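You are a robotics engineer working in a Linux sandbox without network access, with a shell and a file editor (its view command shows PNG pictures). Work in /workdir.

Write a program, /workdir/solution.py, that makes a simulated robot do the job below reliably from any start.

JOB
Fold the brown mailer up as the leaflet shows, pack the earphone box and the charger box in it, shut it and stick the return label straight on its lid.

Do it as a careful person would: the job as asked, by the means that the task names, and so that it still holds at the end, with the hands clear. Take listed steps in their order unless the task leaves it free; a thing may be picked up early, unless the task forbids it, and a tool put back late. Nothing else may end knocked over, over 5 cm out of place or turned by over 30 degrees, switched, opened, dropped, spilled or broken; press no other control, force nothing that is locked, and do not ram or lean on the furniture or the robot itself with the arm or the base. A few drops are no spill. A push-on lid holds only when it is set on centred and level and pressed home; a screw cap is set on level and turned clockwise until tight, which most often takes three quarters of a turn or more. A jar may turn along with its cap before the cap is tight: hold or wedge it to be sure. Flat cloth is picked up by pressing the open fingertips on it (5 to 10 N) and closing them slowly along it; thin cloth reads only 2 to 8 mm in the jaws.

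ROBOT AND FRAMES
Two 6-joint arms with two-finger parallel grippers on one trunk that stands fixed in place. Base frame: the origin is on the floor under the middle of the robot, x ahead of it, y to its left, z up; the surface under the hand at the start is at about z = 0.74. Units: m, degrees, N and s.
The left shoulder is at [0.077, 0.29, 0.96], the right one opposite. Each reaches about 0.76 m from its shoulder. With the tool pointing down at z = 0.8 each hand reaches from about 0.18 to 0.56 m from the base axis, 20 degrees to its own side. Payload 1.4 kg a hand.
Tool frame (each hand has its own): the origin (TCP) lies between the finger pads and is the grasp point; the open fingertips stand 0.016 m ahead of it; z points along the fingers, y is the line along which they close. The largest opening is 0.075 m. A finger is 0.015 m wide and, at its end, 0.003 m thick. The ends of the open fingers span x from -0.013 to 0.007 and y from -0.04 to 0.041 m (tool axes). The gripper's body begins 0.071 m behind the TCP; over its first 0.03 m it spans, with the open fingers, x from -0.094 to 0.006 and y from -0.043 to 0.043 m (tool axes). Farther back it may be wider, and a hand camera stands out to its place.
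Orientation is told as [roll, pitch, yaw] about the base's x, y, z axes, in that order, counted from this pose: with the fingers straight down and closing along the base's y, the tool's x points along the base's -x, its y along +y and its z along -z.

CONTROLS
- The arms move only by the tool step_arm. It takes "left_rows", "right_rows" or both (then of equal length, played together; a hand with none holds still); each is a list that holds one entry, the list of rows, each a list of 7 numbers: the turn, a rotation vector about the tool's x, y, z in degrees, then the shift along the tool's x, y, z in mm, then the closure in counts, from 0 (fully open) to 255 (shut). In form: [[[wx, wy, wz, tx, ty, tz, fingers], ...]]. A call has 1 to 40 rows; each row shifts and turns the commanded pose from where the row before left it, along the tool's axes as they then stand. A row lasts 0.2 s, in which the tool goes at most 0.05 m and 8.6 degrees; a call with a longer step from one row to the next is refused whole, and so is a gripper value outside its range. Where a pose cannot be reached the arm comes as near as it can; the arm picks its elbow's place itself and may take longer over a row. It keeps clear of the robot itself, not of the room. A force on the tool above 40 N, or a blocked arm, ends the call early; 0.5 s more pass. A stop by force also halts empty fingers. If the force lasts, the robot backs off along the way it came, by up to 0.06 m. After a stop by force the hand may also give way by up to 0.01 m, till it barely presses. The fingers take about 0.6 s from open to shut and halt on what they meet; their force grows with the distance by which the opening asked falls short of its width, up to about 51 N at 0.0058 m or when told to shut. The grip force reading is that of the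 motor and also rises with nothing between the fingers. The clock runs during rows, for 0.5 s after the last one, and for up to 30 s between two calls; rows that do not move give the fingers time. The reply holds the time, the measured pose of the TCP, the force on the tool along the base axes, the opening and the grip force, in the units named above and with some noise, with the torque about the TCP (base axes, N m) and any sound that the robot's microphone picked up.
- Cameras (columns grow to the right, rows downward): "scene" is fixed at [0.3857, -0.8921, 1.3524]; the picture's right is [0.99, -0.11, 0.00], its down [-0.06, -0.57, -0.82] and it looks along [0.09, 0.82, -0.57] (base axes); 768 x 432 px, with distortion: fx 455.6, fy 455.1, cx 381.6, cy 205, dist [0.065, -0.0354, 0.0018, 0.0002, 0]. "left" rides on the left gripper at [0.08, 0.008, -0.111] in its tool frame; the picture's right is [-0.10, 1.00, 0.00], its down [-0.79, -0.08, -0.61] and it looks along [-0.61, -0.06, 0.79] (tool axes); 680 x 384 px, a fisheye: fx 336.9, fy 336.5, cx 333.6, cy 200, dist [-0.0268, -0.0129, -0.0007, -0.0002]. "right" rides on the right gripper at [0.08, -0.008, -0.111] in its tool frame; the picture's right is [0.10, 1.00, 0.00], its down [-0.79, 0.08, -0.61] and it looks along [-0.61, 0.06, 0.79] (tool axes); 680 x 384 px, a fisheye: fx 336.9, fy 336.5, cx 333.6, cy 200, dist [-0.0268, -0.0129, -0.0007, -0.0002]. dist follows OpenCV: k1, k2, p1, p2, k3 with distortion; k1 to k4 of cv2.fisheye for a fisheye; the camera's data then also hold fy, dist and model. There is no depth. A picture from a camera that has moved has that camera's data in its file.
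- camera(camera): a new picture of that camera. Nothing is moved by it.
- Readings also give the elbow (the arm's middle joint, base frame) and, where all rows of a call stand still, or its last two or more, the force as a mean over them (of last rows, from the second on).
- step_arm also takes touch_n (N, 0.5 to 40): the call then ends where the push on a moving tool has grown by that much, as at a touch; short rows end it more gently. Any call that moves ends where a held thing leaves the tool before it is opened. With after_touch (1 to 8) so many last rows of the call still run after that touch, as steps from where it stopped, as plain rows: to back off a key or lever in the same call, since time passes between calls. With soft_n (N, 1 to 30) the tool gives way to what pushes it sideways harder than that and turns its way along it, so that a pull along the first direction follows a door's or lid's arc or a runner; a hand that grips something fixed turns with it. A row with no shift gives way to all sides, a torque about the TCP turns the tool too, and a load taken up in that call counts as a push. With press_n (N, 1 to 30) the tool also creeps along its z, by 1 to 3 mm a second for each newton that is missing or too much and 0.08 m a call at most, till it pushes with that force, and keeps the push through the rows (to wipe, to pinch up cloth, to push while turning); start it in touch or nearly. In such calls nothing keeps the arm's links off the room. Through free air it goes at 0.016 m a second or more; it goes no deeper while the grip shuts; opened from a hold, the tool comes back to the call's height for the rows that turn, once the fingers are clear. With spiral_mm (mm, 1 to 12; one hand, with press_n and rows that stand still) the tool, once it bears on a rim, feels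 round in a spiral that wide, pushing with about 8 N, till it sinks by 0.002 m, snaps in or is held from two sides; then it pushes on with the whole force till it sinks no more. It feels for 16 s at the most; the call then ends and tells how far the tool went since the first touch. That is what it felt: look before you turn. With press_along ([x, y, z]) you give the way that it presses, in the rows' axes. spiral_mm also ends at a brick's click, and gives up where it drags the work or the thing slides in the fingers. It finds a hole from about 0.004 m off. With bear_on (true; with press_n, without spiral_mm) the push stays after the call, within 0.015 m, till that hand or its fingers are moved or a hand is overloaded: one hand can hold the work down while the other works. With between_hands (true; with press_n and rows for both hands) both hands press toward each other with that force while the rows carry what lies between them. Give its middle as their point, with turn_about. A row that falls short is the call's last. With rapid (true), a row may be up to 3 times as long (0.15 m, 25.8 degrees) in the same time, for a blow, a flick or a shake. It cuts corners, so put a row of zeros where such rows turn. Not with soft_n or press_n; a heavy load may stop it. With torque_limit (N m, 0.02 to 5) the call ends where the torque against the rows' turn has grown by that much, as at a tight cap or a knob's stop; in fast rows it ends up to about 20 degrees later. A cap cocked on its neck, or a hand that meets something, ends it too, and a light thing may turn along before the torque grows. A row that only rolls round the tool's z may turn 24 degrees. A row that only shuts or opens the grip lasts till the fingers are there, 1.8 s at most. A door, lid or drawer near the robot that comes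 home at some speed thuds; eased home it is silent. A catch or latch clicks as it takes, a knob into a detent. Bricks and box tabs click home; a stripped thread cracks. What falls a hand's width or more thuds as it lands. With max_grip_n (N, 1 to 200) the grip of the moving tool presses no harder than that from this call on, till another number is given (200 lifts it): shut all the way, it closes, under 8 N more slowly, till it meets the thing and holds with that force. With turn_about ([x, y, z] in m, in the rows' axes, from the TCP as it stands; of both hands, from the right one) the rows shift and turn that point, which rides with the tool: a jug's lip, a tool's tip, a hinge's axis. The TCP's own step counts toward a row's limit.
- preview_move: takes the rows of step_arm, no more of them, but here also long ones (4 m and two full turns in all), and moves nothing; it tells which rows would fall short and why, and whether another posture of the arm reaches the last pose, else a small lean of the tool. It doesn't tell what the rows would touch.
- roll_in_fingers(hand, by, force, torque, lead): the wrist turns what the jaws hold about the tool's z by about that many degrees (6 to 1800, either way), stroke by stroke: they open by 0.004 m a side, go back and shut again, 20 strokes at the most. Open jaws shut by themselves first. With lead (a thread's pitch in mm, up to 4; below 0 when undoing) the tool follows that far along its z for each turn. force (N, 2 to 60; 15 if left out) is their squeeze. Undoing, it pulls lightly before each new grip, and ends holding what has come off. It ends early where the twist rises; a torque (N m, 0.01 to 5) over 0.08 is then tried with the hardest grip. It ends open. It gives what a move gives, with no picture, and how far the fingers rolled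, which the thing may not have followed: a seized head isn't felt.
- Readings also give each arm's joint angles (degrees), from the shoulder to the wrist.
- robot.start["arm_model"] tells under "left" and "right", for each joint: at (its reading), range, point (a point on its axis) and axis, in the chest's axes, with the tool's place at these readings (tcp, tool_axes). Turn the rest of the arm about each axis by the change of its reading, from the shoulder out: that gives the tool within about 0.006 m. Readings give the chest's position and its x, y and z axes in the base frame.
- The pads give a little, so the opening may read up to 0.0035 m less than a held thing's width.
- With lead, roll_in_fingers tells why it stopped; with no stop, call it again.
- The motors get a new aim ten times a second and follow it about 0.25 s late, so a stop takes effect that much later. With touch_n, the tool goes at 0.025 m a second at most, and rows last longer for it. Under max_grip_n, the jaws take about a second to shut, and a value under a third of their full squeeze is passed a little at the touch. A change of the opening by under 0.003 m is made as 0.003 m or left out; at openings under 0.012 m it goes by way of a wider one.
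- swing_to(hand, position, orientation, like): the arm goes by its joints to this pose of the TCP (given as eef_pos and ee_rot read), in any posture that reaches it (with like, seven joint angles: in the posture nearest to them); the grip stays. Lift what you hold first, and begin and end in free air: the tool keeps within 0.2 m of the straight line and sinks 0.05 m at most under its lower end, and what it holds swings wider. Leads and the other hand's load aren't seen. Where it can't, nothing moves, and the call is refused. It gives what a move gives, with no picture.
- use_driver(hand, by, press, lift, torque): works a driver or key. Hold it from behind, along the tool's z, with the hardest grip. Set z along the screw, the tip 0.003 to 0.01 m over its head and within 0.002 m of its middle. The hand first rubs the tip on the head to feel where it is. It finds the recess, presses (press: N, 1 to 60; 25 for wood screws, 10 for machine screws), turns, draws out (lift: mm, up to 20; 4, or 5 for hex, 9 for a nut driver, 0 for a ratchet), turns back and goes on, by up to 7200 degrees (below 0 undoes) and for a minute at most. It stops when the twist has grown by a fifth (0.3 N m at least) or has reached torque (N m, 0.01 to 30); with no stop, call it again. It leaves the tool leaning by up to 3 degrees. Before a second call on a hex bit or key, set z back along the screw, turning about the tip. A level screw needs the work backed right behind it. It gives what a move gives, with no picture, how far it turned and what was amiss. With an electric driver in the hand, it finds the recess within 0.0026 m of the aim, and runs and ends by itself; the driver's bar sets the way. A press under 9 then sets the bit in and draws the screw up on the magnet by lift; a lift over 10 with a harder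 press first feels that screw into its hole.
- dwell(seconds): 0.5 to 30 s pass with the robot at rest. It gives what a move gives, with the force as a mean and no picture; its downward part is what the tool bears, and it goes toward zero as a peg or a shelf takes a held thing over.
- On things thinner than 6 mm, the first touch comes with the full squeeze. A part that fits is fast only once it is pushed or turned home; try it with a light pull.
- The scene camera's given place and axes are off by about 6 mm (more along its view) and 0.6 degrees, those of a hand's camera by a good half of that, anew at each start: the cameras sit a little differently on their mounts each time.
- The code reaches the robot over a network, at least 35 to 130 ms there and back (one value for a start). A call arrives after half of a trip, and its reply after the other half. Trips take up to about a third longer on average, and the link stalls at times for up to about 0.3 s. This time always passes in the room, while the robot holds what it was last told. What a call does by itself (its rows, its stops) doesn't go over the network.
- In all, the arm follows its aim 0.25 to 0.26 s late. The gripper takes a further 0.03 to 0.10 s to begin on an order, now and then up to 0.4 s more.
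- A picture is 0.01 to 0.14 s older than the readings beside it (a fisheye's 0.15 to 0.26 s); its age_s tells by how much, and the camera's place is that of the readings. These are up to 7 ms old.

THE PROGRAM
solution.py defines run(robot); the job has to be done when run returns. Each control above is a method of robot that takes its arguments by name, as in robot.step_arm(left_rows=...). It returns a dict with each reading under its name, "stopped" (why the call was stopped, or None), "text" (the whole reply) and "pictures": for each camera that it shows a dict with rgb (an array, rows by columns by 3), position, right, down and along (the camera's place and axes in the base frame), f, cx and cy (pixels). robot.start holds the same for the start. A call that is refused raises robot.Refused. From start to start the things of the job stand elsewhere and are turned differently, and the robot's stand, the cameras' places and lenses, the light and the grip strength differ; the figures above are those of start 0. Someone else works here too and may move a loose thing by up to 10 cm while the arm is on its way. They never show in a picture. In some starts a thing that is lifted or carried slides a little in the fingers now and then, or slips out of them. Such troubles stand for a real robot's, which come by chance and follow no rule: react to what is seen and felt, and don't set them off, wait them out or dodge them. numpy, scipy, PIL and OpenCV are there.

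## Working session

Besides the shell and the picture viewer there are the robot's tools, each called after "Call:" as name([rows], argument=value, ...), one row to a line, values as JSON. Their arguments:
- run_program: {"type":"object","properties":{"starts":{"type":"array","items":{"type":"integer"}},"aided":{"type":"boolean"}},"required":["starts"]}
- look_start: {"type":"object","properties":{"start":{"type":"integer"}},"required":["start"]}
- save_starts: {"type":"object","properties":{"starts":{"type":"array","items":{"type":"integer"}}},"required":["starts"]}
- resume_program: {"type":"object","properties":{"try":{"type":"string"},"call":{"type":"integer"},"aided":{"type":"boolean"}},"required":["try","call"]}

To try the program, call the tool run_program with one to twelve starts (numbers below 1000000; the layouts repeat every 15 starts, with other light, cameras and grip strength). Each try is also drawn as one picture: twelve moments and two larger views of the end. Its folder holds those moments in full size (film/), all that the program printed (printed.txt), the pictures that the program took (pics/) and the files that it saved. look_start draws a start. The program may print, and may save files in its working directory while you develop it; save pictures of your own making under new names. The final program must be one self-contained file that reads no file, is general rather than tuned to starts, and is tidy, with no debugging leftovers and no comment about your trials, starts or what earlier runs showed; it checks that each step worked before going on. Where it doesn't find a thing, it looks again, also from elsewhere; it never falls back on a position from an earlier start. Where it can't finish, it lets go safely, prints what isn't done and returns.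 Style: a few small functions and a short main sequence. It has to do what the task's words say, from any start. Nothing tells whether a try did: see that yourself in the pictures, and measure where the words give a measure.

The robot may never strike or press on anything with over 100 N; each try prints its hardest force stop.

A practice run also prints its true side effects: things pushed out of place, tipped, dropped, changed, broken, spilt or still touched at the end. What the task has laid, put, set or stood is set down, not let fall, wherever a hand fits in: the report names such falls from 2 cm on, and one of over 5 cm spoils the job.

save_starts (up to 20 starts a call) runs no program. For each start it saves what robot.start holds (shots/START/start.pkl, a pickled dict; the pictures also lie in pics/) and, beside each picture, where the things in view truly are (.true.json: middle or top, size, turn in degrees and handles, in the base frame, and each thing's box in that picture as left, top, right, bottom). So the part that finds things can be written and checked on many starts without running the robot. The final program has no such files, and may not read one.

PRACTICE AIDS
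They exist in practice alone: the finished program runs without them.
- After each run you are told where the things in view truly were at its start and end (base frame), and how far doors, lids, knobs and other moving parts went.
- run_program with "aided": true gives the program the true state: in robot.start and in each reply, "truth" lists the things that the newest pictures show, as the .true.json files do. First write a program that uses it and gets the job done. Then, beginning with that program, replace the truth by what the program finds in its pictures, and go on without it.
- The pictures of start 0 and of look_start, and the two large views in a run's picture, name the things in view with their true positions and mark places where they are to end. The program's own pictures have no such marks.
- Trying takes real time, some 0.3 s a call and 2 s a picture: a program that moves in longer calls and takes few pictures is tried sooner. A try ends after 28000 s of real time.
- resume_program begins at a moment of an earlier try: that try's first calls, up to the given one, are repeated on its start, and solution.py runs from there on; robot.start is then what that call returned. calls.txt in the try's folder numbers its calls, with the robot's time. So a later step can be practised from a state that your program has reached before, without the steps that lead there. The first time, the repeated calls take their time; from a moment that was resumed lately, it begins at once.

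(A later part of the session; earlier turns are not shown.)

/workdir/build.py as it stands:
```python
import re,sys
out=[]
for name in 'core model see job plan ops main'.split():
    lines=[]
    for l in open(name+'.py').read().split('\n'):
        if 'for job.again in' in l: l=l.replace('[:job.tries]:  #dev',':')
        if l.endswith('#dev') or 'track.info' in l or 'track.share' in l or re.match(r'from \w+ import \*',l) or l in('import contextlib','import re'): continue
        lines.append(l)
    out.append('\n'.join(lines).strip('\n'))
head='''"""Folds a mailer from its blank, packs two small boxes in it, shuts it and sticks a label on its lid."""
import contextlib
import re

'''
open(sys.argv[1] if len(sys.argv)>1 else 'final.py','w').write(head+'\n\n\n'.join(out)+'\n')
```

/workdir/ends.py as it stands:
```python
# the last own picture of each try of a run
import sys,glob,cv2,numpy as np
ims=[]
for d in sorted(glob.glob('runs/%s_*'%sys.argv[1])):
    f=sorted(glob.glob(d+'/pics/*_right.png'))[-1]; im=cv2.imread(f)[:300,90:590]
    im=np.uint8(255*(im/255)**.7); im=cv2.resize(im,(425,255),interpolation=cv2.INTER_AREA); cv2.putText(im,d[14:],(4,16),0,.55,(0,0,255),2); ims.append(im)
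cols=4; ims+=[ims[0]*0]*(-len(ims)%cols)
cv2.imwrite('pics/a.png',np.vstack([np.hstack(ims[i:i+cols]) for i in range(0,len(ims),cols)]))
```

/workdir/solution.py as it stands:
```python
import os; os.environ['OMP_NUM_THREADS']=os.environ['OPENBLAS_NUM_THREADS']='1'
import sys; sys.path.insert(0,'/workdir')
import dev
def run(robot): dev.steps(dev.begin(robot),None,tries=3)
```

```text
truly, parts that move: brown mailer left front ear turns from 90 (shut) to 0 (open) degrees: -0 at the start, -63 to 168.1 on the way, 89.5 at the end; brown mailer front wall turns from 90 (shut) to 0 (open) degrees: 0 at the start, 0 to 159.8 on the way, 89.4 at the end; brown mailer left inner wall turns from 90 (shut) to 0 (open) degrees: 0 at the start, 0 to 110.1 on the way, 98.2 at the end; brown mailer left outer wall turns from 90 (shut) to 0 (open) degrees: -0 at the start, -0.7 to 90.4 on the way, 89.7 at the end; brown mailer left wall top turns from 90 (shut) to 0 (open) degrees: 0 at the start, -0.5 to 99.1 on the way, 81.1 at the end; brown mailer right front ear turns from 90 (shut) to 0 (open) degrees: -0 at the start, -63 to 172 on the way, 89.5 at the end; brown mailer left back ear turns from 90 (shut) to 0 (open) degrees: 0 at the start, -18.7 to 154.6 on the way, 89.5 at the end; brown mailer back wall turns from 90 (shut) to 0 (open) degrees: -0 at the start, -0 to 145.9 on the way, 90.9 at the end

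start 1018: the program ran to its end; ended at 1043 s after 665 calls; force stops 1, the hardest at 40 N; side effects: none; picture: runs/089_start1018/film.png
truly, at the start (base frame, m): brown mailer middle [0.267, -0.1, 0.741], turned -60.0 degrees; earphone box middle [0.33, 0.166, 0.749], turned 152.0 degrees; brown mailer inside top [0.27, -0.098, 0.743], turned -60.0 degrees; charger box middle [0.275, 0.266, 0.75], turned 148.0 degrees; return label middle [0.49, 0.195, 0.815], turned -73.0 degrees; brown mailer back wall middle [0.345, -0.055, 0.741], turned to -0.0 degrees (shut 90.0, open 0.0); brown mailer right back ear middle [0.401, -0.156, 0.741], turned to 0.0 degrees (shut 90.0, open 0.0); brown mailer lid middle [0.422, -0.012, 0.741], turned to -0.0 degrees (shut 90.0, open 0.0); brown mailer right outer wall middle [0.329, -0.21, 0.741], turned to -0.0 degrees (shut 90.0, open 0.0); brown mailer left back ear middle [0.287, 0.044, 0.741], turned to 0.0 degrees (shut 90.0, open 0.0); brown mailer front wall middle [0.189, -0.144, 0.741], turned to 0.0 degrees (shut 90.0, open 0.0); brown mailer right lid wing middle [0.475, -0.105, 0.741], turned to 0.0 degrees (shut 90.0, open 0.0); brown mailer left outer wall middle [0.204, 0.011, 0.741], turned to -0.0 degrees (shut 90.0, open 0.0); label feeder middle [0.529, 0.207, 0.777], turned -73.0 degrees; brown mailer right wall top middle [0.348, -0.242, 0.741], turned to 0.0 degrees (shut 90.0, open 0.0); brown mailer left lid wing middle [0.369, 0.081, 0.741], turned to 0.0 degrees (shut 90.0, open 0.0)
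truly, at the end (base frame, m): brown mailer middle [0.366, -0.122, 0.741], turned -114.0 degrees; return label middle [0.362, -0.143, 0.808], turned -113.0 degrees; brown mailer right wall top middle [0.33, -0.205, 0.809], turned to 80.8 degrees (shut 90.0, open 0.0); brown mailer right outer wall middle [0.329, -0.208, 0.775], turned to 89.7 degrees (shut 90.0, open 0.0); brown mailer right lid wing middle [0.337, -0.193, 0.782], turned to 103.1 degrees (shut 90.0, open 0.0); green day flag middle [0.532, 0.393, 0.77], turned -90.0 degrees; label feeder middle [0.529, 0.207, 0.777], turned -73.0 degrees; orange day flag middle [0.532, 0.455, 0.77], turned -90.0 degrees; brown mailer lid middle [0.366, -0.122, 0.806], turned to 91.5 degrees (shut 90.0, open 0.0); brown mailer back wall middle [0.417, -0.145, 0.775], turned to 90.9 degrees (shut 90.0, open 0.0); purple day flag middle [0.532, 0.517, 0.77], turned -90.0 degrees; brown mailer tuck flap middle [0.317, -0.101, 0.774], turned to 88.1 degrees (shut 90.0, open 0.0); brown mailer front wall middle [0.314, -0.1, 0.775], turned to 89.4 degrees (shut 90.0, open 0.0); flag stand middle [0.572, 0.455, 0.751], turned -90.0 degrees; yellow day flag middle [0.612, 0.424, 0.77], turned -90.0 degrees; red day flag middle [0.612, 0.486, 0.77], turned -90.0 degrees
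truly, parts that move: brown mailer back wall turns from 90 (shut) to 0 (open) degrees: -0 at the start, -0 to 146.1 on the way, 90.9 at the end; brown mailer right back ear turns from 90 (shut) to 0 (open) degrees: 0 at the start, -19.1 to 172 on the way, 89.5 at the end; brown mailer lid turns from 90 (shut) to 0 (open) degrees: -0 at the start, -4.9 to 91.5 on the way, 91.5 at the end; brown mailer right outer wall turns from 90 (shut) to 0 (open) degrees: -0 at the start, -0.2 to 90.4 on the way, 89.7 at the end; brown mailer left back ear turns from 90 (shut) to 0 (open) degrees: 0 at the start, -19.1 to 160.6 on the way, 89.5 at the end; brown mailer front wall turns from 90 (shut) to 0 (open) degrees: 0 at the start, 0 to 158.6 on the way, 89.4 at the end; brown mailer right lid wing turns from 90 (shut) to 0 (open) degrees: 0 at the start, -0.4 to 172 on the way, 103.1 at the end; brown mailer left outer wall turns from 90 (shut) to 0 (open) degrees: -0 at the start, -1.3 to 90.4 on the way, 89.7 at the end

start 1023: the program ran to its end; ended at 821 s after 547 calls; force stops 0; side effects: none; picture: runs/089_start1023/film.png
truly, at the start (base frame, m): brown mailer middle [0.429, -0.144, 0.741], turned -165.0 degrees; earphone box middle [0.317, 0.134, 0.749], turned 61.0 degrees; brown mailer inside top [0.43, -0.148, 0.743], turned -165.0 degrees; charger box middle [0.433, 0.066, 0.75], turned 119.0 degrees; return label middle [0.537, 0.072, 0.815], turned -86.0 degrees; brown mailer right outer wall middle [0.306, -0.177, 0.741], turned to -0.0 degrees (shut 90.0, open 0.0); brown mailer right back ear middle [0.341, -0.259, 0.741], turned to 0.0 degrees (shut 90.0, open 0.0); brown mailer right wall top middle [0.271, -0.186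, 0.741], turned to -0.0 degrees (shut 90.0, open 0.0); brown mailer right inner wall middle [0.236, -0.195, 0.741], turned to -0.0 degrees (shut 90.0, open 0.0); brown mailer back wall middle [0.452, -0.231, 0.741], turned to -0.0 degrees (shut 90.0, open 0.0); brown mailer right front ear middle [0.295, -0.088, 0.741], turned to -0.0 degrees (shut 90.0, open 0.0); brown mailer front wall middle [0.406, -0.058, 0.741], turned to 0.0 degrees (shut 90.0, open 0.0); brown mailer right lid wing middle [0.372, -0.344, 0.741], turned to 0.0 degrees (shut 90.0, open 0.0); brown mailer lid middle [0.475, -0.317, 0.741], turned to -0.0 degrees (shut 90.0, open 0.0); brown mailer left back ear middle [0.563, -0.2, 0.741], turned to 0.0 degrees (shut 90.0, open 0.0); brown mailer left outer wall middle [0.552, -0.112, 0.741], turned to -0.0 degrees (shut 90.0, open 0.0)
truly, at the end (base frame, m): brown mailer middle [0.379, -0.051, 0.741], turned -106.0 degrees; return label middle [0.373, -0.072, 0.808], turned -105.0 degrees; brown mailer right wall top middle [0.355, -0.138, 0.809], turned to 81.1 degrees (shut 90.0, open 0.0); brown mailer right outer wall middle [0.354, -0.142, 0.775], turned to 89.7 degrees (shut 90.0, open 0.0); brown mailer right inner wall middle [0.356, -0.135, 0.777], turned to 98.2 degrees (shut 90.0, open 0.0); brown mailer right lid wing middle [0.36, -0.125, 0.782], turned to 103.0 degrees (shut 90.0, open 0.0); brown mailer lid middle [0.379, -0.052, 0.806], turned to 91.5 degrees (shut 90.0, open 0.0); brown mailer back wall middle [0.433, -0.066, 0.775], turned to 91.0 degrees (shut 90.0, open 0.0); brown mailer left wall top middle [0.403, 0.035, 0.809], turned to 82.7 degrees (shut 90.0, open 0.0); brown mailer tuck flap middle [0.327,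 -0.037, 0.774], turned to 88.2 degrees (shut 90.0, open 0.0); brown mailer front wall middle [0.324, -0.036, 0.775], turned to 89.4 degrees (shut 90.0, open 0.0); brown mailer left outer wall middle [0.404, 0.039, 0.775], turned to 89.6 degrees (shut 90.0, open 0.0); brown mailer left inner wall middle [0.402, 0.032, 0.776], turned to 96.6 degrees (shut 90.0, open 0.0); brown mailer left lid wing middle [0.401, 0.023, 0.782], turned to 99.2 degrees (shut 90.0, open 0.0); green day flag middle [0.632, 0.343, 0.77], turned -90.0 degrees; orange day flag middle [0.632, 0.405, 0.77], turned -90.0 degrees
truly, parts that move: brown mailer right outer wall turns from 90 (shut) to 0 (open) degrees: -0 at the start, -0.1 to 90.4 on the way, 89.7 at the end; brown mailer right back ear turns from 90 (shut) to 0 (open) degrees: 0 at the start, -18.2 to 172 on the way, 89.5 at the end; brown mailer right wall top turns from 90 (shut) to 0 (open) degrees: -0 at the start, -0 to 99.1 on the way, 81.1 at the end; brown mailer right inner wall turns from 90 (shut) to 0 (open) degrees: -0 at the start, -0 to 103.4 on the way, 98.2 at the end; brown mailer back wall turns from 90 (shut) to 0 (open) degrees: -0 at the start, -0 to 145.6 on the way, 91 at the end; brown mailer right front ear turns from 90 (shut) to 0 (open) degrees: -0 at the start, -68.2 to 172 on the way, 89.5 at the end; brown mailer front wall turns from 90 (shut) to 0 (open) degrees: 0 at the start, 0 to 161.6 on the way, 89.4 at the end; brown mailer right lid wing turns from 90 (shut) to 0 (open) degrees: 0 at the start, 0 to 172 on the way, 103 at the end

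start 1024: the program ran to its end; ended at 841 s after 556 calls; force stops 0; side effects: none; picture: runs/089_start1024/film.png
truly, at the start (base frame, m): brown mailer middle [0.382, -0.039, 0.741], turned -83.0 degrees; earphone box middle [0.484, 0.298, 0.749], turned 139.0 degrees; brown mailer inside top [0.386, -0.039, 0.743], turned -83.0 degrees; charger box middle [0.584, 0.174, 0.75], turned -110.0 degrees; return label middle [0.66, 0.264, 0.815], turned -93.0 degrees; brown mailer left inner wall middle [0.359, 0.159, 0.741], turned to 0.0 degrees (shut 90.0, open 0.0); brown mailer front wall middle [0.293, -0.05, 0.741], turned to -0.0 degrees (shut 90.0, open 0.0); brown mailer left wall top middle [0.363, 0.123, 0.741], turned to 0.0 degrees (shut 90.0, open 0.0); brown mailer left front ear middle [0.28, 0.065, 0.741], turned to -0.0 degrees (shut 90.0, open 0.0); brown mailer right front ear middle [0.307, -0.164, 0.741], turned to -0.0 degrees (shut 90.0, open 0.0); brown mailer left outer wall middle [0.367, 0.087, 0.741], turned to -0.0 degrees (shut 90.0, open 0.0); brown mailer right outer wall middle [0.396, -0.166, 0.741], turned to -0.0 degrees (shut 90.0, open 0.0); brown mailer left back ear middle [0.457, 0.085, 0.741], turned to 0.0 degrees (shut 90.0, open 0.0); brown mailer back wall middle [0.471, -0.029, 0.741], turned to -0.0 degrees (shut 90.0, open 0.0); brown mailer right wall top middle [0.4, -0.202, 0.741], turned to 0.0 degrees (shut 90.0, open 0.0); brown mailer left lid wing middle [0.547, 0.087, 0.741], turned to 0.0 degrees (shut 90.0, open 0.0)
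truly, at the end (base frame, m): brown mailer middle [0.404, -0.091, 0.741], turned -96.0 degrees; return label middle [0.407, -0.113, 0.808], turned -95.0 degrees; brown mailer right wall top middle [0.395, -0.181, 0.809], turned to 80.5 degrees (shut 90.0, open 0.0); brown mailer right outer wall middle [0.395, -0.184, 0.775], turned to 89.7 degrees (shut 90.0, open 0.0); brown mailer right inner wall middle [0.396, -0.177, 0.777], turned to 98.8 degrees (shut 90.0, open 0.0); brown mailer right lid wing middle [0.398, -0.167, 0.782], turned to 103.1 degrees (shut 90.0, open 0.0); brown mailer lid middle [0.405, -0.091, 0.806], turned to 91.4 degrees (shut 90.0, open 0.0); brown mailer front wall middle [0.348, -0.085, 0.775], turned to 89.4 degrees (shut 90.0, open 0.0); brown mailer tuck flap middle [0.351, -0.086, 0.774], turned to 88.2 degrees (shut 90.0, open 0.0); brown mailer back wall middle [0.46, -0.096, 0.775], turned to 91.0 degrees (shut 90.0, open 0.0); brown mailer left wall top middle [0.413, -0.001, 0.809], turned to 81.1 degrees (shut 90.0, open 0.0); brown mailer left front ear middle [0.381, 0.002, 0.774], turned to 89.5 degrees (shut 90.0, open 0.0); brown mailer left outer wall middle [0.413, 0.002, 0.775], turned to 89.7 degrees (shut 90.0, open 0.0); brown mailer left inner wall middle [0.412, -0.005, 0.777], turned to 98.2 degrees (shut 90.0, open 0.0); brown mailer left lid wing middle [0.413, -0.013, 0.782], turned to 99.1 degrees (shut 90.0, open 0.0); green day flag middle [0.682, 0.443, 0.77], turned -90.0 degrees
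truly, parts that move: brown mailer left inner wall turns from 90 (shut) to 0 (open) degrees: 0 at the start, 0 to 110.1 on the way, 98.2 at the end; brown mailer front wall turns from 90 (shut) to 0 (open) degrees: -0 at the start, -0 to 156.3 on the way, 89.4 at the end; brown mailer left wall top turns from 90 (shut) to 0 (open) degrees: 0 at the start, -0.5 to 99.1 on the way, 81.1 at the end; brown mailer left front ear turns from 90 (shut) to 0 (open) degrees: -0 at the start, -52 to 167.4 on the way, 89.5 at the end; brown mailer right front ear turns from 90 (shut) to 0 (open) degrees: -0 at the start, -52 to 172 on the way, 89.5 at the end; brown mailer left outer wall turns from 90 (shut) to 0 (open) degrees: -0 at the start, -0.7 to 90.4 on the way, 89.7 at the end; brown mailer right outer wall turns from 90 (shut) to 0 (open) degrees: -0 at the start, -0.1 to 90.4 on the way, 89.7 at the end; brown mailer left back ear turns from 90 (shut) to 0 (open) degrees: 0 at the start, -18.7 to 158 on the way, 89.5 at the end

start 1027: the program ran to its end; ended at 778 s after 514 calls; force stops 0; side effects: none; picture: runs/089_start1027/film.png
truly, at the start (base frame, m): brown mailer middle [0.441, -0.231, 0.741], turned -48.0 degrees; earphone box middle [0.361, 0.089, 0.749], turned -93.0 degrees; brown mailer inside top [0.444, -0.228, 0.743], turned -48.0 degrees; charger box middle [0.452, 0.084, 0.75], turned 148.0 degrees; return label middle [0.624, 0.099, 0.815], turned -120.0 degrees; brown mailer left front ear middle [0.298, -0.204, 0.741], turned to -0.0 degrees (shut 90.0, open 0.0); brown mailer left wall top middle [0.331, -0.109, 0.741], turned to -0.0 degrees (shut 90.0, open 0.0); brown mailer left outer wall middle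 [0.356, -0.136, 0.741], turned to -0.0 degrees (shut 90.0, open 0.0); brown mailer left inner wall middle [0.307, -0.082, 0.741], turned to 0.0 degrees (shut 90.0, open 0.0); brown mailer left back ear middle [0.43, -0.086, 0.741], turned to 0.0 degrees (shut 90.0, open 0.0); brown mailer front wall middle [0.374, -0.291, 0.741], turned to 0.0 degrees (shut 90.0, open 0.0); brown mailer back wall middle [0.508, -0.17, 0.741], turned to -0.0 degrees (shut 90.0, open 0.0); brown mailer left lid wing middle [0.502, -0.032, 0.741], turned to 0.0 degrees (shut 90.0, open 0.0); brown mailer right front ear middle [0.451, -0.376, 0.741], turned to -0.0 degrees (shut 90.0, open 0.0); brown mailer lid middle [0.573, -0.112, 0.741], turned to -0.0 degrees (shut 90.0, open 0.0); brown mailer right outer wall middle [0.525, -0.325, 0.741], turned to -0.0 degrees (shut 90.0, open 0.0)
truly, at the end (base frame, m): brown mailer middle [0.399, -0.079, 0.741], turned -105.0 degrees; return label middle [0.396, -0.102, 0.808], turned -104.0 degrees; brown mailer right wall top middle [0.376, -0.166, 0.809], turned to 80.6 degrees (shut 90.0, open 0.0); brown mailer right outer wall middle [0.375, -0.169, 0.775], turned to 89.7 degrees (shut 90.0, open 0.0); brown mailer right inner wall middle [0.377, -0.162, 0.777], turned to 98.7 degrees (shut 90.0, open 0.0); brown mailer lid middle [0.4, -0.079, 0.806], turned to 91.5 degrees (shut 90.0, open 0.0); brown mailer front wall middle [0.344, -0.064, 0.775], turned to 89.4 degrees (shut 90.0, open 0.0); brown mailer tuck flap middle [0.347, -0.065, 0.774], turned to 88.1 degrees (shut 90.0, open 0.0); brown mailer back wall middle [0.453, -0.093, 0.775], turned to 90.9 degrees (shut 90.0, open 0.0); brown mailer left wall top middle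 [0.422, 0.009, 0.809], turned to 82.0 degrees (shut 90.0, open 0.0); brown mailer left front ear middle [0.391, 0.017, 0.774], turned to 89.5 degrees (shut 90.0, open 0.0); brown mailer left outer wall middle [0.423, 0.012, 0.775], turned to 89.6 degrees (shut 90.0, open 0.0); brown mailer left inner wall middle [0.421, 0.005, 0.776], turned to 97.3 degrees (shut 90.0, open 0.0); brown mailer left lid wing middle [0.421, -0.004, 0.782], turned to 99.2 degrees (shut 90.0, open 0.0); orange day flag middle [0.682, 0.355, 0.77], turned -90.0 degrees; green day flag middle [0.682, 0.293, 0.77], turned -90.0 degrees
truly, parts that move: brown mailer left front ear turns from 90 (shut) to 0 (open) degrees: -0 at the start, -62.2 to 166.1 on the way, 89.5 at the end; brown mailer left wall top turns from 90 (shut) to 0 (open) degrees: -0 at the start, -0.5 to 99.2 on the way, 82 at the end; brown mailer left outer wall turns from 90 (shut) to 0 (open) degrees: -0 at the start, -0.4 to 90.4 on the way, 89.6 at the end; brown mailer left inner wall turns from 90 (shut) to 0 (open) degrees: 0 at the start, 0 to 99.7 on the way, 97.3 at the end; brown mailer left back ear turns from 90 (shut) to 0 (open) degrees: 0 at the start, -19.6 to 154.4 on the way, 89.5 at the end; brown mailer front wall turns from 90 (shut) to 0 (open) degrees: 0 at the start, -0.1 to 159.6 on the way, 89.4 at the end; brown mailer back wall turns from 90 (shut) to 0 (open) degrees: -0 at the start, -0.1 to 146.2 on the way, 90.9 at the end; brown mailer left lid wing turns from 90 (shut) to 0 (open) degrees: 0 at the start, -1.5 to 172 on the way, 99.2 at the end

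start 1029: the program ran to its end; ended at 858 s after 572 calls; force stops 0; side effects: none; picture: runs/089_start1029/film.png
truly, at the start (base frame, m): brown mailer middle [0.342, -0.126, 0.741], turned -66.0 degrees; earphone box middle [0.225, 0.214, 0.749], turned -97.0 degrees; brown mailer inside top [0.345, -0.125, 0.743], turned -66.0 degrees; charger box middle [0.412, 0.144, 0.75], turned -121.0 degrees; return label middle [0.518, 0.157, 0.815], turned -102.0 degrees; brown mailer left inner wall middle [0.259, 0.056, 0.741], turned to 0.0 degrees (shut 90.0, open 0.0); brown mailer left front ear middle [0.213, -0.058, 0.741], turned to -0.0 degrees (shut 90.0, open 0.0); brown mailer left outer wall middle [0.289, -0.011, 0.741], turned to -0.0 degrees (shut 90.0, open 0.0); brown mailer left back ear middle [0.375, 0.015, 0.741], turned to 0.0 degrees (shut 90.0, open 0.0); brown mailer left lid wing middle [0.46, 0.045, 0.741], turned to 0.0 degrees (shut 90.0, open 0.0); brown mailer left wall top middle [0.274, 0.023, 0.741], turned to 0.0 degrees (shut 90.0, open 0.0); label feeder middle [0.558, 0.148, 0.777], turned -102.0 degrees; brown mailer front wall middle [0.26, -0.163, 0.741], turned to 0.0 degrees (shut 90.0, open 0.0); green day flag middle [0.532, 0.343, 0.77], turned -90.0 degrees; brown mailer back wall middle [0.424, -0.089, 0.741], turned to -0.0 degrees (shut 90.0, open 0.0); brown mailer right front ear middle [0.308, -0.268, 0.741], turned to -0.0 degrees (shut 90.0, open 0.0)
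truly, at the end (base frame, m): brown mailer middle [0.358, -0.043, 0.741], turned -99.0 degrees; return label middle [0.354, -0.066, 0.808], turned -99.0 degrees; brown mailer right wall top middle [0.344, -0.132, 0.809], turned to 80.8 degrees (shut 90.0, open 0.0); brown mailer right outer wall middle [0.343, -0.135, 0.775], turned to 89.7 degrees (shut 90.0, open 0.0); brown mailer right inner wall middle [0.344, -0.128, 0.777], turned to 98.5 degrees (shut 90.0, open 0.0); brown mailer right lid wing middle [0.347, -0.118, 0.782], turned to 103.1 degrees (shut 90.0, open 0.0); green day flag middle [0.532, 0.343, 0.77], turned -90.0 degrees; orange day flag middle [0.532, 0.405, 0.77], turned -90.0 degrees; brown mailer left wall top middle [0.372, 0.047, 0.809], turned to 81.5 degrees (shut 90.0, open 0.0); purple day flag middle [0.532, 0.467, 0.77], turned -90.0 degrees; brown mailer lid middle [0.358, -0.043, 0.806], turned to 91.5 degrees (shut 90.0, open 0.0); brown mailer left front ear middle [0.34, 0.051, 0.774], turned to 89.5 degrees (shut 90.0, open 0.0); brown mailer left outer wall middle [0.372, 0.05, 0.775], turned to 89.6 degrees (shut 90.0, open 0.0); brown mailer left inner wall middle [0.371, 0.043, 0.777], turned to 97.8 degrees (shut 90.0, open 0.0); brown mailer left lid wing middle [0.371, 0.034, 0.782], turned to 99.2 degrees (shut 90.0, open 0.0); brown mailer front wall middle [0.302, -0.034, 0.775], turned to 89.4 degrees (shut 90.0, open 0.0)
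truly, parts that move: brown mailer left inner wall turns from 90 (shut) to 0 (open) degrees: 0 at the start, -0.3 to 111.1 on the way, 97.8 at the end; brown mailer left front ear turns from 90 (shut) to 0 (open) degrees: -0 at the start, -64.4 to 168.1 on the way, 89.5 at the end; brown mailer left outer wall turns from 90 (shut) to 0 (open) degrees: -0 at the start, -1.3 to 90.4 on the way, 89.6 at the end; brown mailer left back ear turns from 90 (shut) to 0 (open) degrees: 0 at the start, -18.8 to 154.1 on the way, 89.5 at the end; brown mailer left lid wing turns from 90 (shut) to 0 (open) degrees: 0 at the start, -1.2 to 172 on the way, 99.2 at the end; brown mailer left wall top turns from 90 (shut) to 0 (open) degrees: 0 at the start, -0.5 to 99.6 on the way, 81.5 at the end; brown mailer front wall turns from 90 (shut) to 0 (open) degrees: 0 at the start, 0 to 160.3 on the way, 89.4 at the end; brown mailer back wall turns from 90 (shut) to 0 (open) degrees: -0 at the start, -0 to 146 on the way, 90.9 at the end

start 1040: the program ran to its end; ended at 845 s after 547 calls; force stops 0; side effects: none; picture: runs/089_start1040/film.png
truly, at the start (base frame, m): brown mailer middle [0.533, -0.334, 0.741], turned 27.0 degrees; earphone box middle [0.476, 0.034, 0.749], turned 94.0 degrees; brown mailer inside top [0.532, -0.33, 0.743], turned 27.0 degrees; charger box middle [0.56, 0.105, 0.75], turned -70.0 degrees; return label middle [0.658, 0.105, 0.815], turned -112.0 degrees; brown mailer left lid wing middle [0.357, -0.224, 0.741], turned to 0.0 degrees (shut 90.0, open 0.0); brown mailer left back ear middle [0.391, -0.307, 0.741], turned to 0.0 degrees (shut 90.0, open 0.0); brown mailer lid middle [0.452, -0.175, 0.741], turned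 to -0.0 degrees (shut 90.0, open 0.0); brown mailer tuck flap middle [0.413, -0.099, 0.741], turned to -0.0 degrees (shut 90.0, open 0.0); brown mailer back wall middle [0.492, -0.253, 0.741], turned to -0.0 degrees (shut 90.0, open 0.0); brown mailer left wall top middle [0.388, -0.408, 0.741], turned to -0.0 degrees (shut 90.0, open 0.0); brown mailer left outer wall middle [0.42, -0.392, 0.741], turned to -0.0 degrees (shut 90.0, open 0.0); brown mailer left inner wall middle [0.355, -0.425, 0.741], turned to -0.0 degrees (shut 90.0, open 0.0); brown mailer right lid wing middle [0.547, -0.126, 0.741], turned to 0.0 degrees (shut 90.0, open 0.0); brown mailer left front ear middle [0.471, -0.465, 0.741], turned to -0.0 degrees (shut 90.0, open 0.0); brown mailer right back ear middle [0.595, -0.202, 0.741], turned to 0.0 degrees (shut 90.0, open 0.0)
truly, at the end (base frame, m): return label middle [0.423, -0.148, 0.808], turned -104.0 degrees; brown mailer right wall top middle [0.406, -0.217, 0.809], turned to 82.4 degrees (shut 90.0, open 0.0); brown mailer right outer wall middle [0.405, -0.22, 0.775], turned to 89.6 degrees (shut 90.0, open 0.0); brown mailer right inner wall middle [0.407, -0.213, 0.776], turned to 97.0 degrees (shut 90.0, open 0.0); brown mailer right lid wing middle [0.41, -0.204, 0.782], turned to 103.1 degrees (shut 90.0, open 0.0); brown mailer lid middle [0.428, -0.13, 0.806], turned to 91.4 degrees (shut 90.0, open 0.0); brown mailer front wall middle [0.372, -0.116, 0.775], turned to 89.4 degrees (shut 90.0, open 0.0); brown mailer tuck flap middle [0.375, -0.117, 0.774], turned to 88.2 degrees (shut 90.0, open 0.0); brown mailer back wall middle [0.482, -0.143, 0.775], turned to 91.0 degrees (shut 90.0, open 0.0); brown mailer left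 wall top middle [0.449, -0.042, 0.809], turned to 81.9 degrees (shut 90.0, open 0.0); brown mailer left lid wing middle [0.448, -0.054, 0.782], turned to 99.2 degrees (shut 90.0, open 0.0); brown mailer left inner wall middle [0.448, -0.046, 0.776], turned to 97.4 degrees (shut 90.0, open 0.0); brown mailer left outer wall middle [0.45, -0.039, 0.775], turned to 89.6 degrees (shut 90.0, open 0.0)
truly, parts that move: brown mailer left lid wing turns from 90 (shut) to 0 (open) degrees: 0 at the start, -1.4 to 172 on the way, 99.2 at the end; brown mailer left back ear turns from 90 (shut) to 0 (open) degrees: 0 at the start, -19.3 to 157.8 on the way, 89.5 at the end; brown mailer lid turns from 90 (shut) to 0 (open) degrees: -0 at the start, -3.8 to 91.5 on the way, 91.4 at the end; brown mailer tuck flap turns from 90 (shut) to 0 (open) degrees: -0 at the start, -0 to 131.1 on the way, 88.2 at the end; brown mailer back wall turns from 90 (shut) to 0 (open) degrees: -0 at the start, -0.1 to 146.1 on the way, 91 at the end; brown mailer left wall top turns from 90 (shut) to 0 (open) degrees: -0 at the start, -0.7 to 99.1 on the way, 81.9 at the end; brown mailer left outer wall turns from 90 (shut) to 0 (open) degrees: -0 at the start, -0.9 to 90.4 on the way, 89.6 at the end; brown mailer left inner wall turns from 90 (shut) to 0 (open) degrees: -0 at the start, -0.1 to 109.8 on the way, 97.4 at the end

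start 1041: the program ran to its end; ended at 932 s after 624 calls; force stops 0; side effects: none; picture: runs/089_start1041/film.png
truly, at the start (base frame, m): brown mailer middle [0.508, -0.089, 0.741], turned 97.0 degrees; earphone box middle [0.27, 0.118, 0.749], turned -70.0 degrees; brown mailer inside top [0.504, -0.089, 0.743], turned 97.0 degrees; charger box middle [0.336, 0.248, 0.75], turned 39.0 degrees; return label middle [0.543, 0.187, 0.815], turned -68.0 degrees; brown mailer tuck flap middle [0.247, -0.119, 0.741], turned to -0.0 degrees (shut 90.0, open 0.0); brown mailer lid middle [0.331, -0.109, 0.741], turned to -0.0 degrees (shut 90.0, open 0.0); brown mailer right lid wing middle [0.318, -0.003, 0.741], turned to 0.0 degrees (shut 90.0, open 0.0); brown mailer back wall middle [0.418, -0.099, 0.741], turned to -0.0 degrees (shut 90.0, open 0.0); brown mailer right back ear middle [0.407, 0.015, 0.741], turned to 0.0 degrees (shut 90.0, open 0.0); brown mailer left lid wing middle [0.343, -0.215, 0.741], turned to 0.0 degrees (shut 90.0, open 0.0); brown mailer left back ear middle [0.433, -0.213, 0.741], turned to 0.0 degrees (shut 90.0, open 0.0); brown mailer right inner wall middle [0.485, 0.11, 0.741], turned to 0.0 degrees (shut 90.0, open 0.0); brown mailer right wall top middle [0.489, 0.074, 0.741], turned to 0.0 degrees (shut 90.0, open 0.0); brown mailer right outer wall middle [0.493, 0.037, 0.741], turned to -0.0 degrees (shut 90.0, open 0.0); label feeder middle [0.581, 0.202, 0.777], turned -68.0 degrees
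truly, at the end (base frame, m): brown mailer middle [0.368, -0.066, 0.741], turned -97.0 degrees; earphone box middle [0.369, -0.094, 0.752], turned -6.0 degrees; return label middle [0.36, -0.09, 0.808], turned -96.0 degrees; brown mailer right wall top middle [0.358, -0.156, 0.809], turned to 80.9 degrees (shut 90.0, open 0.0); brown mailer right outer wall middle [0.357, -0.159, 0.775], turned to 89.7 degrees (shut 90.0, open 0.0); brown mailer right inner wall middle [0.358, -0.152, 0.777], turned to 98.4 degrees (shut 90.0, open 0.0); brown mailer right lid wing middle [0.361, -0.142, 0.782], turned to 103.1 degrees (shut 90.0, open 0.0); brown mailer lid middle [0.369, -0.067, 0.806], turned to 91.4 degrees (shut 90.0, open 0.0); green day flag middle [0.582, 0.393, 0.77], turned -90.0 degrees; brown mailer front wall middle [0.312, -0.06, 0.775], turned to 89.4 degrees (shut 90.0, open 0.0); brown mailer tuck flap middle [0.315, -0.06, 0.774], turned to 88.2 degrees (shut 90.0, open 0.0); brown mailer back wall middle [0.424, -0.073, 0.775], turned to 91.0 degrees (shut 90.0, open 0.0); brown mailer left wall top middle [0.379, 0.023, 0.809], turned to 82.0 degrees (shut 90.0, open 0.0); orange day flag middle [0.582, 0.455, 0.77], turned -90.0 degrees; label feeder middle [0.581, 0.202, 0.777], turned -68.0 degrees; brown mailer left outer wall middle [0.379, 0.026, 0.775], turned to 89.6 degrees (shut 90.0, open 0.0)
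truly, parts that move: brown mailer tuck flap turns from 90 (shut) to 0 (open) degrees: -0 at the start, -0 to 134.8 on the way, 88.2 at the end; brown mailer lid turns from 90 (shut) to 0 (open) degrees: -0 at the start, -4.8 to 91.5 on the way, 91.4 at the end; brown mailer right lid wing turns from 90 (shut) to 0 (open) degrees: 0 at the start, 0 to 172 on the way, 103.1 at the end; brown mailer back wall turns from 90 (shut) to 0 (open) degrees: -0 at the start, -0 to 146.1 on the way, 91 at the end; brown mailer right back ear turns from 90 (shut) to 0 (open) degrees: 0 at the start, -19.1 to 159.2 on the way, 89.5 at the end; brown mailer left lid wing turns from 90 (shut) to 0 (open) degrees: 0 at the start, -1.4 to 172 on the way, 99.1 at the end; brown mailer left back ear turns from 90 (shut) to 0 (open) degrees: 0 at the start, -19.1 to 151.6 on the way, 89.5 at the end; brown mailer right inner wall turns from 90 (shut) to 0 (open) degrees: 0 at the start, 0 to 111.6 on the way, 98.4 at the end
```

```bash
cd /workdir && python3 build.py solution.py && for d in runs/089_*; do echo "## $d $(cat $d/printed.txt | head -2)"; grep -h "FAILED\|GAVE\|ALL DONE\|ears out\|packed\|stuck\|stopped\|anew\|DESYNC" $d/log.txt | grep -v "left the tool" | cut -c1-230; done; python3 ends.py 089
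```

```text
## runs/089_start1015 
  195 ears out ['0/1249', '0/2781', '0/2439', '0/2915']
  214 ears out ['0/1240', '0/2915', '0/2606', '0/2940']
  328 packed earphone box 0.67 [28.4 15.4]  
DESYNC   340 l tip [ 205.3 -104.5   41.8] goal [ 205.6 -104.1   42.6] F [ 1.3 -0.9  0.5] op 0.0
!! FAILED 342 the charger box has slipped in the fingers ['pack:475', 'lay_in:461', 'slip_of:435', 'require:85']
  356 packed charger box 0.15 [-78.5 -55.9]  
DESYNC   370 l tip [ 34.2 -21.   98.3] goal [ 31.  -14.2 105. ] F [ 0.3 -1.4 -0.2] op 45.5
  380 packed charger box 0.57 [-36.6   4.8]  
DESYNC   391 r tip [200.7  -0.2 158.9] goal [200.    0.2 160.1] F [-0.6 -0.9 -0.3] op 55.1
  NOTE 508 749.0 ['stopped in row 2 (right hand): the force on the tool passed its limit at 40 N (the readings are from after the stop); the commanded pose is now the measured one']
DESYNC   514 r tip [ 92.5  -0.7 147.8] goal [ 90.2  -0.3 150.1] F [-1.4  1.   0.4] op 75.1
  518 stuck 0.95 [23.3  1.9] 2.5  
  536 stuck 0.96 [22.3  1.7] 2.7  
ALL DONE
## runs/089_start1016 
  208 ears out ['0/1568', '0/3094', '0/2705', '0/3146']
  227 ears out ['0/1376', '0/2965', '0/2621', '0/3055']
  NOTE 277 437.3 ['heard: click, click', 'stopped in row 1 (left hand): the arm was blocked; the commanded pose is now the measured one']
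DESYNC   284 r tip [251.   -8.5 104.7] goal [250.1  -5.9 105.1] F [0.4 0.7 0.3] op 0.0
DESYNC   308 r tip [199.2  -0.7 159.3] goal [200.    0.2 160. ] F [-0.3 -1.9  0.5] op 24.2
DESYNC   315 l tip [199.5  -1.  156.9] goal [200.    0.2 160. ] F [-0.5 -2.4  0. ] op 74.9
  339 packed earphone box 0.58 [27.8  5.7]  
  362 packed charger box 0.61 [-35.8   1.8]  
  498 stuck 0.93 [23.2 -3.1] 3.5  
  516 stuck 0.93 [23.  -2.3] 3.0  
ALL DONE
## runs/089_start1017 
!! FAILED 174 the front wall does not come up ['pry:93']
  299 ears out ['0/1365', '0/2890', '0/2541', '0/2997']
  318 ears out ['0/1307', '0/2938', '0/2640', '0/3064']
  NOTE 369 593.7 ['heard: click, click', 'stopped in row 1 (left hand): the arm was blocked; the commanded pose is now the measured one']
DESYNC   376 r tip [250.6  -9.8 102.9] goal [250.1  -5.9 105.1] F [ 0.9  0.6 -0.3] op 0.0
DESYNC   401 r tip [200.1  -0.5 159.8] goal [200.    0.1 160. ] F [-0.7 -1.  -0.4] op 24.4
DESYNC   408 l tip [200.   -0.9 158.7] goal [200.    0.2 160. ] F [-0.2 -1.4  0. ] op 74.7
  433 packed earphone box 0.61 [29.2  6.5]  
DESYNC   448 l tip [ 34.5 -21.4  99.5] goal [ 31.  -14.2 105. ] F [ 1.  -0.2  0.3] op 45.5
  458 packed charger box 0.61 [-34.9   6.4]  
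DESYNC   553 l tip [205.2  -9.9 155.9] goal [205.4  -8.6 157.6] F [-0.1 -1.4 -0.5] op 74.7
DESYNC   564 r tip [171.8   0.9 150.5] goal [170.    0.2 150.1] F [ 0.3  1.1 -0.1] op 60.3
  600 stuck 0.95 [28.1 -1.9] 0.6  
  618 stuck 0.94 [30.  -1.5] 0.6  
ALL DONE
## runs/089_start1018 
  220 ears out ['0/1343', '0/2966', '0/2589', '0/3052']
  239 ears out ['0/1194', '0/2752', '1867/2436', '1722/2894']
!! FAILED 239 the left ears do not stay in ['fold_ears:221', 'require:85']
  265 ears out ['0/1148', '0/2683', '1733/2380', '1598/2859']
!! FAILED 265 the left ears do not stay in ['fold_ears:221', 'require:85']
  291 ears out ['0/1209', '0/2809', '0/2532', '0/2917']
  NOTE 298 526.0 ['stopped in row 13 (left hand): the force on the tool passed its limit at 40 N (the readings are from after the stop); the commanded pose is now the measured one']
!! FAILED 298 a move was stopped ['fold_left_side:355', 'shift_for:778', 'slide:196', 'move:40', 'move:138']
DESYNC   330 r tip [ 50.2 -61.4 105.7] goal [ 50.  -59.5 105.9] F [-1.3  0.8  0.3] op 44.3
DESYNC   346 l tip [251.5  -9.1 104. ] goal [250.   -6.2 104.6] F [-0.4 -2.1  0.1] op 0.0
  NOTE 368 629.9 ['stopped in row 1 (left hand): the arm was blocked; the commanded pose is now the measured one']
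  NOTE 369 632.2 ['stopped in row 6 (left hand): the arm was blocked; the commanded pose is now the measured one']
  NOTE 370 634.7 ['stopped in row 7 (left hand): the arm was blocked; the commanded pose is now the measured one']
!! FAILED 371 the left tabs have not clicked home ['fold_left_side:360', 'latch_side:330', 'require:85']
DESYNC   382 r tip [ 50.  -60.7 104.4] goal [ 50.  -59.5 105.9] F [-0.7  1.2  0.3] op 44.1
DESYNC   396 l tip [137.6 -10.  146. ] goal [138.5  -6.2 156. ] F [-0.8 -2.5 -0.1] op 74.8
  471 packed earphone box 0.66 [28.7 10.5]  
  507 packed charger box 0.67 [-37.3   8.1]  
DESYNC   601 l tip [203.   -4.8 159.6] goal [203.3  -4.6 160.8] F [-0.7 -0.1 -0.9] op 75.0
DESYNC   612 r tip [169.7   0.5 151.5] goal [169.9   0.3 150.2] F [ 0.4  0.4 -0.1] op 59.6
  646 stuck 0.87 [22.1  4.4] 3.1  
  664 stuck 0.88 [22.7  5.5] 2.6  
ALL DONE
## runs/089_start1023 
  232 ears out ['0/1420', '0/3071', '0/2705', '0/3191']
  251 ears out ['0/1145', '0/2794', '0/2517', '0/2967']
DESYNC   332 r tip [201.   -0.2 159.4] goal [200.    0.1 160. ] F [-0.9 -1.1 -0.5] op 24.4
DESYNC   339 l tip [198.5   0.2 158.7] goal [200.    0.2 160. ] F [-0.6 -1.7 -0.1] op 74.7
  366 packed earphone box 0.60 [26.6  1. ]  
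  389 packed charger box 0.63 [-37.2   7.4]  
DESYNC   483 l tip [196.8 -11.  158.4] goal [197.4 -10.8 159.1] F [ 0.2 -2.2  0. ] op 75.1
DESYNC   494 r tip [172.3   2.4 150.7] goal [170.    0.2 150.1] F [-0.1  0.7 -0.8] op 60.3
  528 stuck 0.95 [22.5  1.2] 1.7  
  546 stuck 0.95 [22.5  1.2] 2.0  
ALL DONE
## runs/089_start1024 
  223 ears out ['0/1291', '0/2766', '0/2329', '0/2835']
  242 ears out ['0/1107', '0/2798', '0/2479', '0/2897']
DESYNC   323 r tip [200.5   0.4 159.3] goal [200.    0.1 160. ] F [-0.3 -1.5 -0.7] op 24.4
DESYNC   330 l tip [199.8   0.1 157.8] goal [200.    0.2 160. ] F [ 0.3 -2.4  0.3] op 74.4
DESYNC   345 l tip [-25.  -18.8  99. ] goal [-31.  -14.2 104.9] F [ 1.5 -0.8 -0.2] op 48.8
  355 packed earphone box 0.69 [29.7 16.8]  
DESYNC   358 l tip [262.6 156.9  93. ] goal [265.9 150.4  78.3] F [0.9 3.3 9. ] op 74.7
  401 packed charger box 0.64 [-37.    6.3]  
  537 stuck 0.90 [25.6  4.8] 4.3  
  555 stuck 0.91 [22.6  4.7] 2.8  
ALL DONE
## runs/089_start1027 
  205 ears out ['0/1465', '0/2977', '0/2590', '0/3042']
  224 ears out ['0/1188', '0/2997', '0/2660', '0/3121']
DESYNC   278 r tip [250.8  -8.9 103.8] goal [250.   -6.  105.1] F [ 0.7 -0.1  0.4] op 0.0
DESYNC   308 l tip [199.7  -1.5 159.9] goal [200.    0.2 160. ] F [ 0.2 -1.8 -0.8] op 74.5
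  332 packed earphone box 0.62 [25.9  5.1]  
  355 packed charger box 0.57 [-38.    0.7]  
DESYNC   460 r tip [172.   -0.7 149.2] goal [170.    0.2 150.1] F [-0.2  1.5 -0.4] op 60.5
DESYNC   465 l tip [243.  100.4 137.3] goal [242.7 103.2 139.8] F [-0.6 -0.5  1. ] op 29.9
  495 stuck 0.95 [25.   3.2] 2.0  
  513 stuck 0.95 [23.2  2.3] 3.5  
ALL DONE
## runs/089_start1029 
  256 ears out ['0/1287', '0/2883', '0/2577', '0/3041']
  275 ears out ['0/1382', '0/3035', '0/2730', '0/3156']
  394 packed earphone box 0.60 [27.5  1.5]  
  417 packed charger box 0.62 [-35.7  -1.5]  
  553 stuck 0.96 [26.1  1.1] 1.0  
  571 stuck 0.96 [26.1  1.2] 2.2  
ALL DONE
## runs/089_start1040 
  237 ears out ['0/1632', '0/3173', '0/2741', '0/3257']
  256 ears out ['0/1403', '0/2847', '0/2469', '0/2933']
  NOTE 333 545.0 ['heard: click, click', 'stopped in row 1 (right hand): the arm was blocked; the commanded pose is now the measured one']
DESYNC   338 r tip [201.3  -3.4 155.3] goal [200.    0.1 160. ] F [ 1.  -1.5 -1.1] op 24.4
DESYNC   345 l tip [200.6  -1.9 158.6] goal [200.    0.2 160. ] F [-0.2 -2.9 -0.2] op 74.7
  369 packed earphone box 0.64 [29.7  5.5]  
  392 packed charger box 0.69 [-33.3   9.6]  
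  528 stuck 0.96 [18.4  0.6] 2.4  
  546 stuck 0.97 [20.1  1.8] 1.6  
ALL DONE
## runs/089_start1041 
  224 ears out ['0/1280', '0/2938', '0/2553', '0/3023']
  243 ears out ['0/1165', '0/2748', '0/2480', '0/2899']
!! FAILED 341 the right tabs have not clicked home ['fold_right_side:372', 'latch_side:330', 'require:85']
DESYNC   352 l tip [ 81.5  -8.3 111.8] goal [ 83.1  -5.9 111.8] F [ 1.7 -2.   0. ] op 23.8
DESYNC   359 r tip [138.2  -9.6 155. ] goal [138.5  -6.  156.6] F [ 0.8 -0.1  1.4] op 74.8
  408 packed earphone box 0.68 [27.9 10.7]  
  431 packed charger box 0.61 [-35.7  -0.8]  
!! FAILED 462 the flap does not stay folded ['fold_flap:520', 'require:85']
  605 stuck 0.90 [25.9 -4.4] 4.2  
  623 stuck 0.91 [26.7 -3.5] 3.7  
ALL DONE
```

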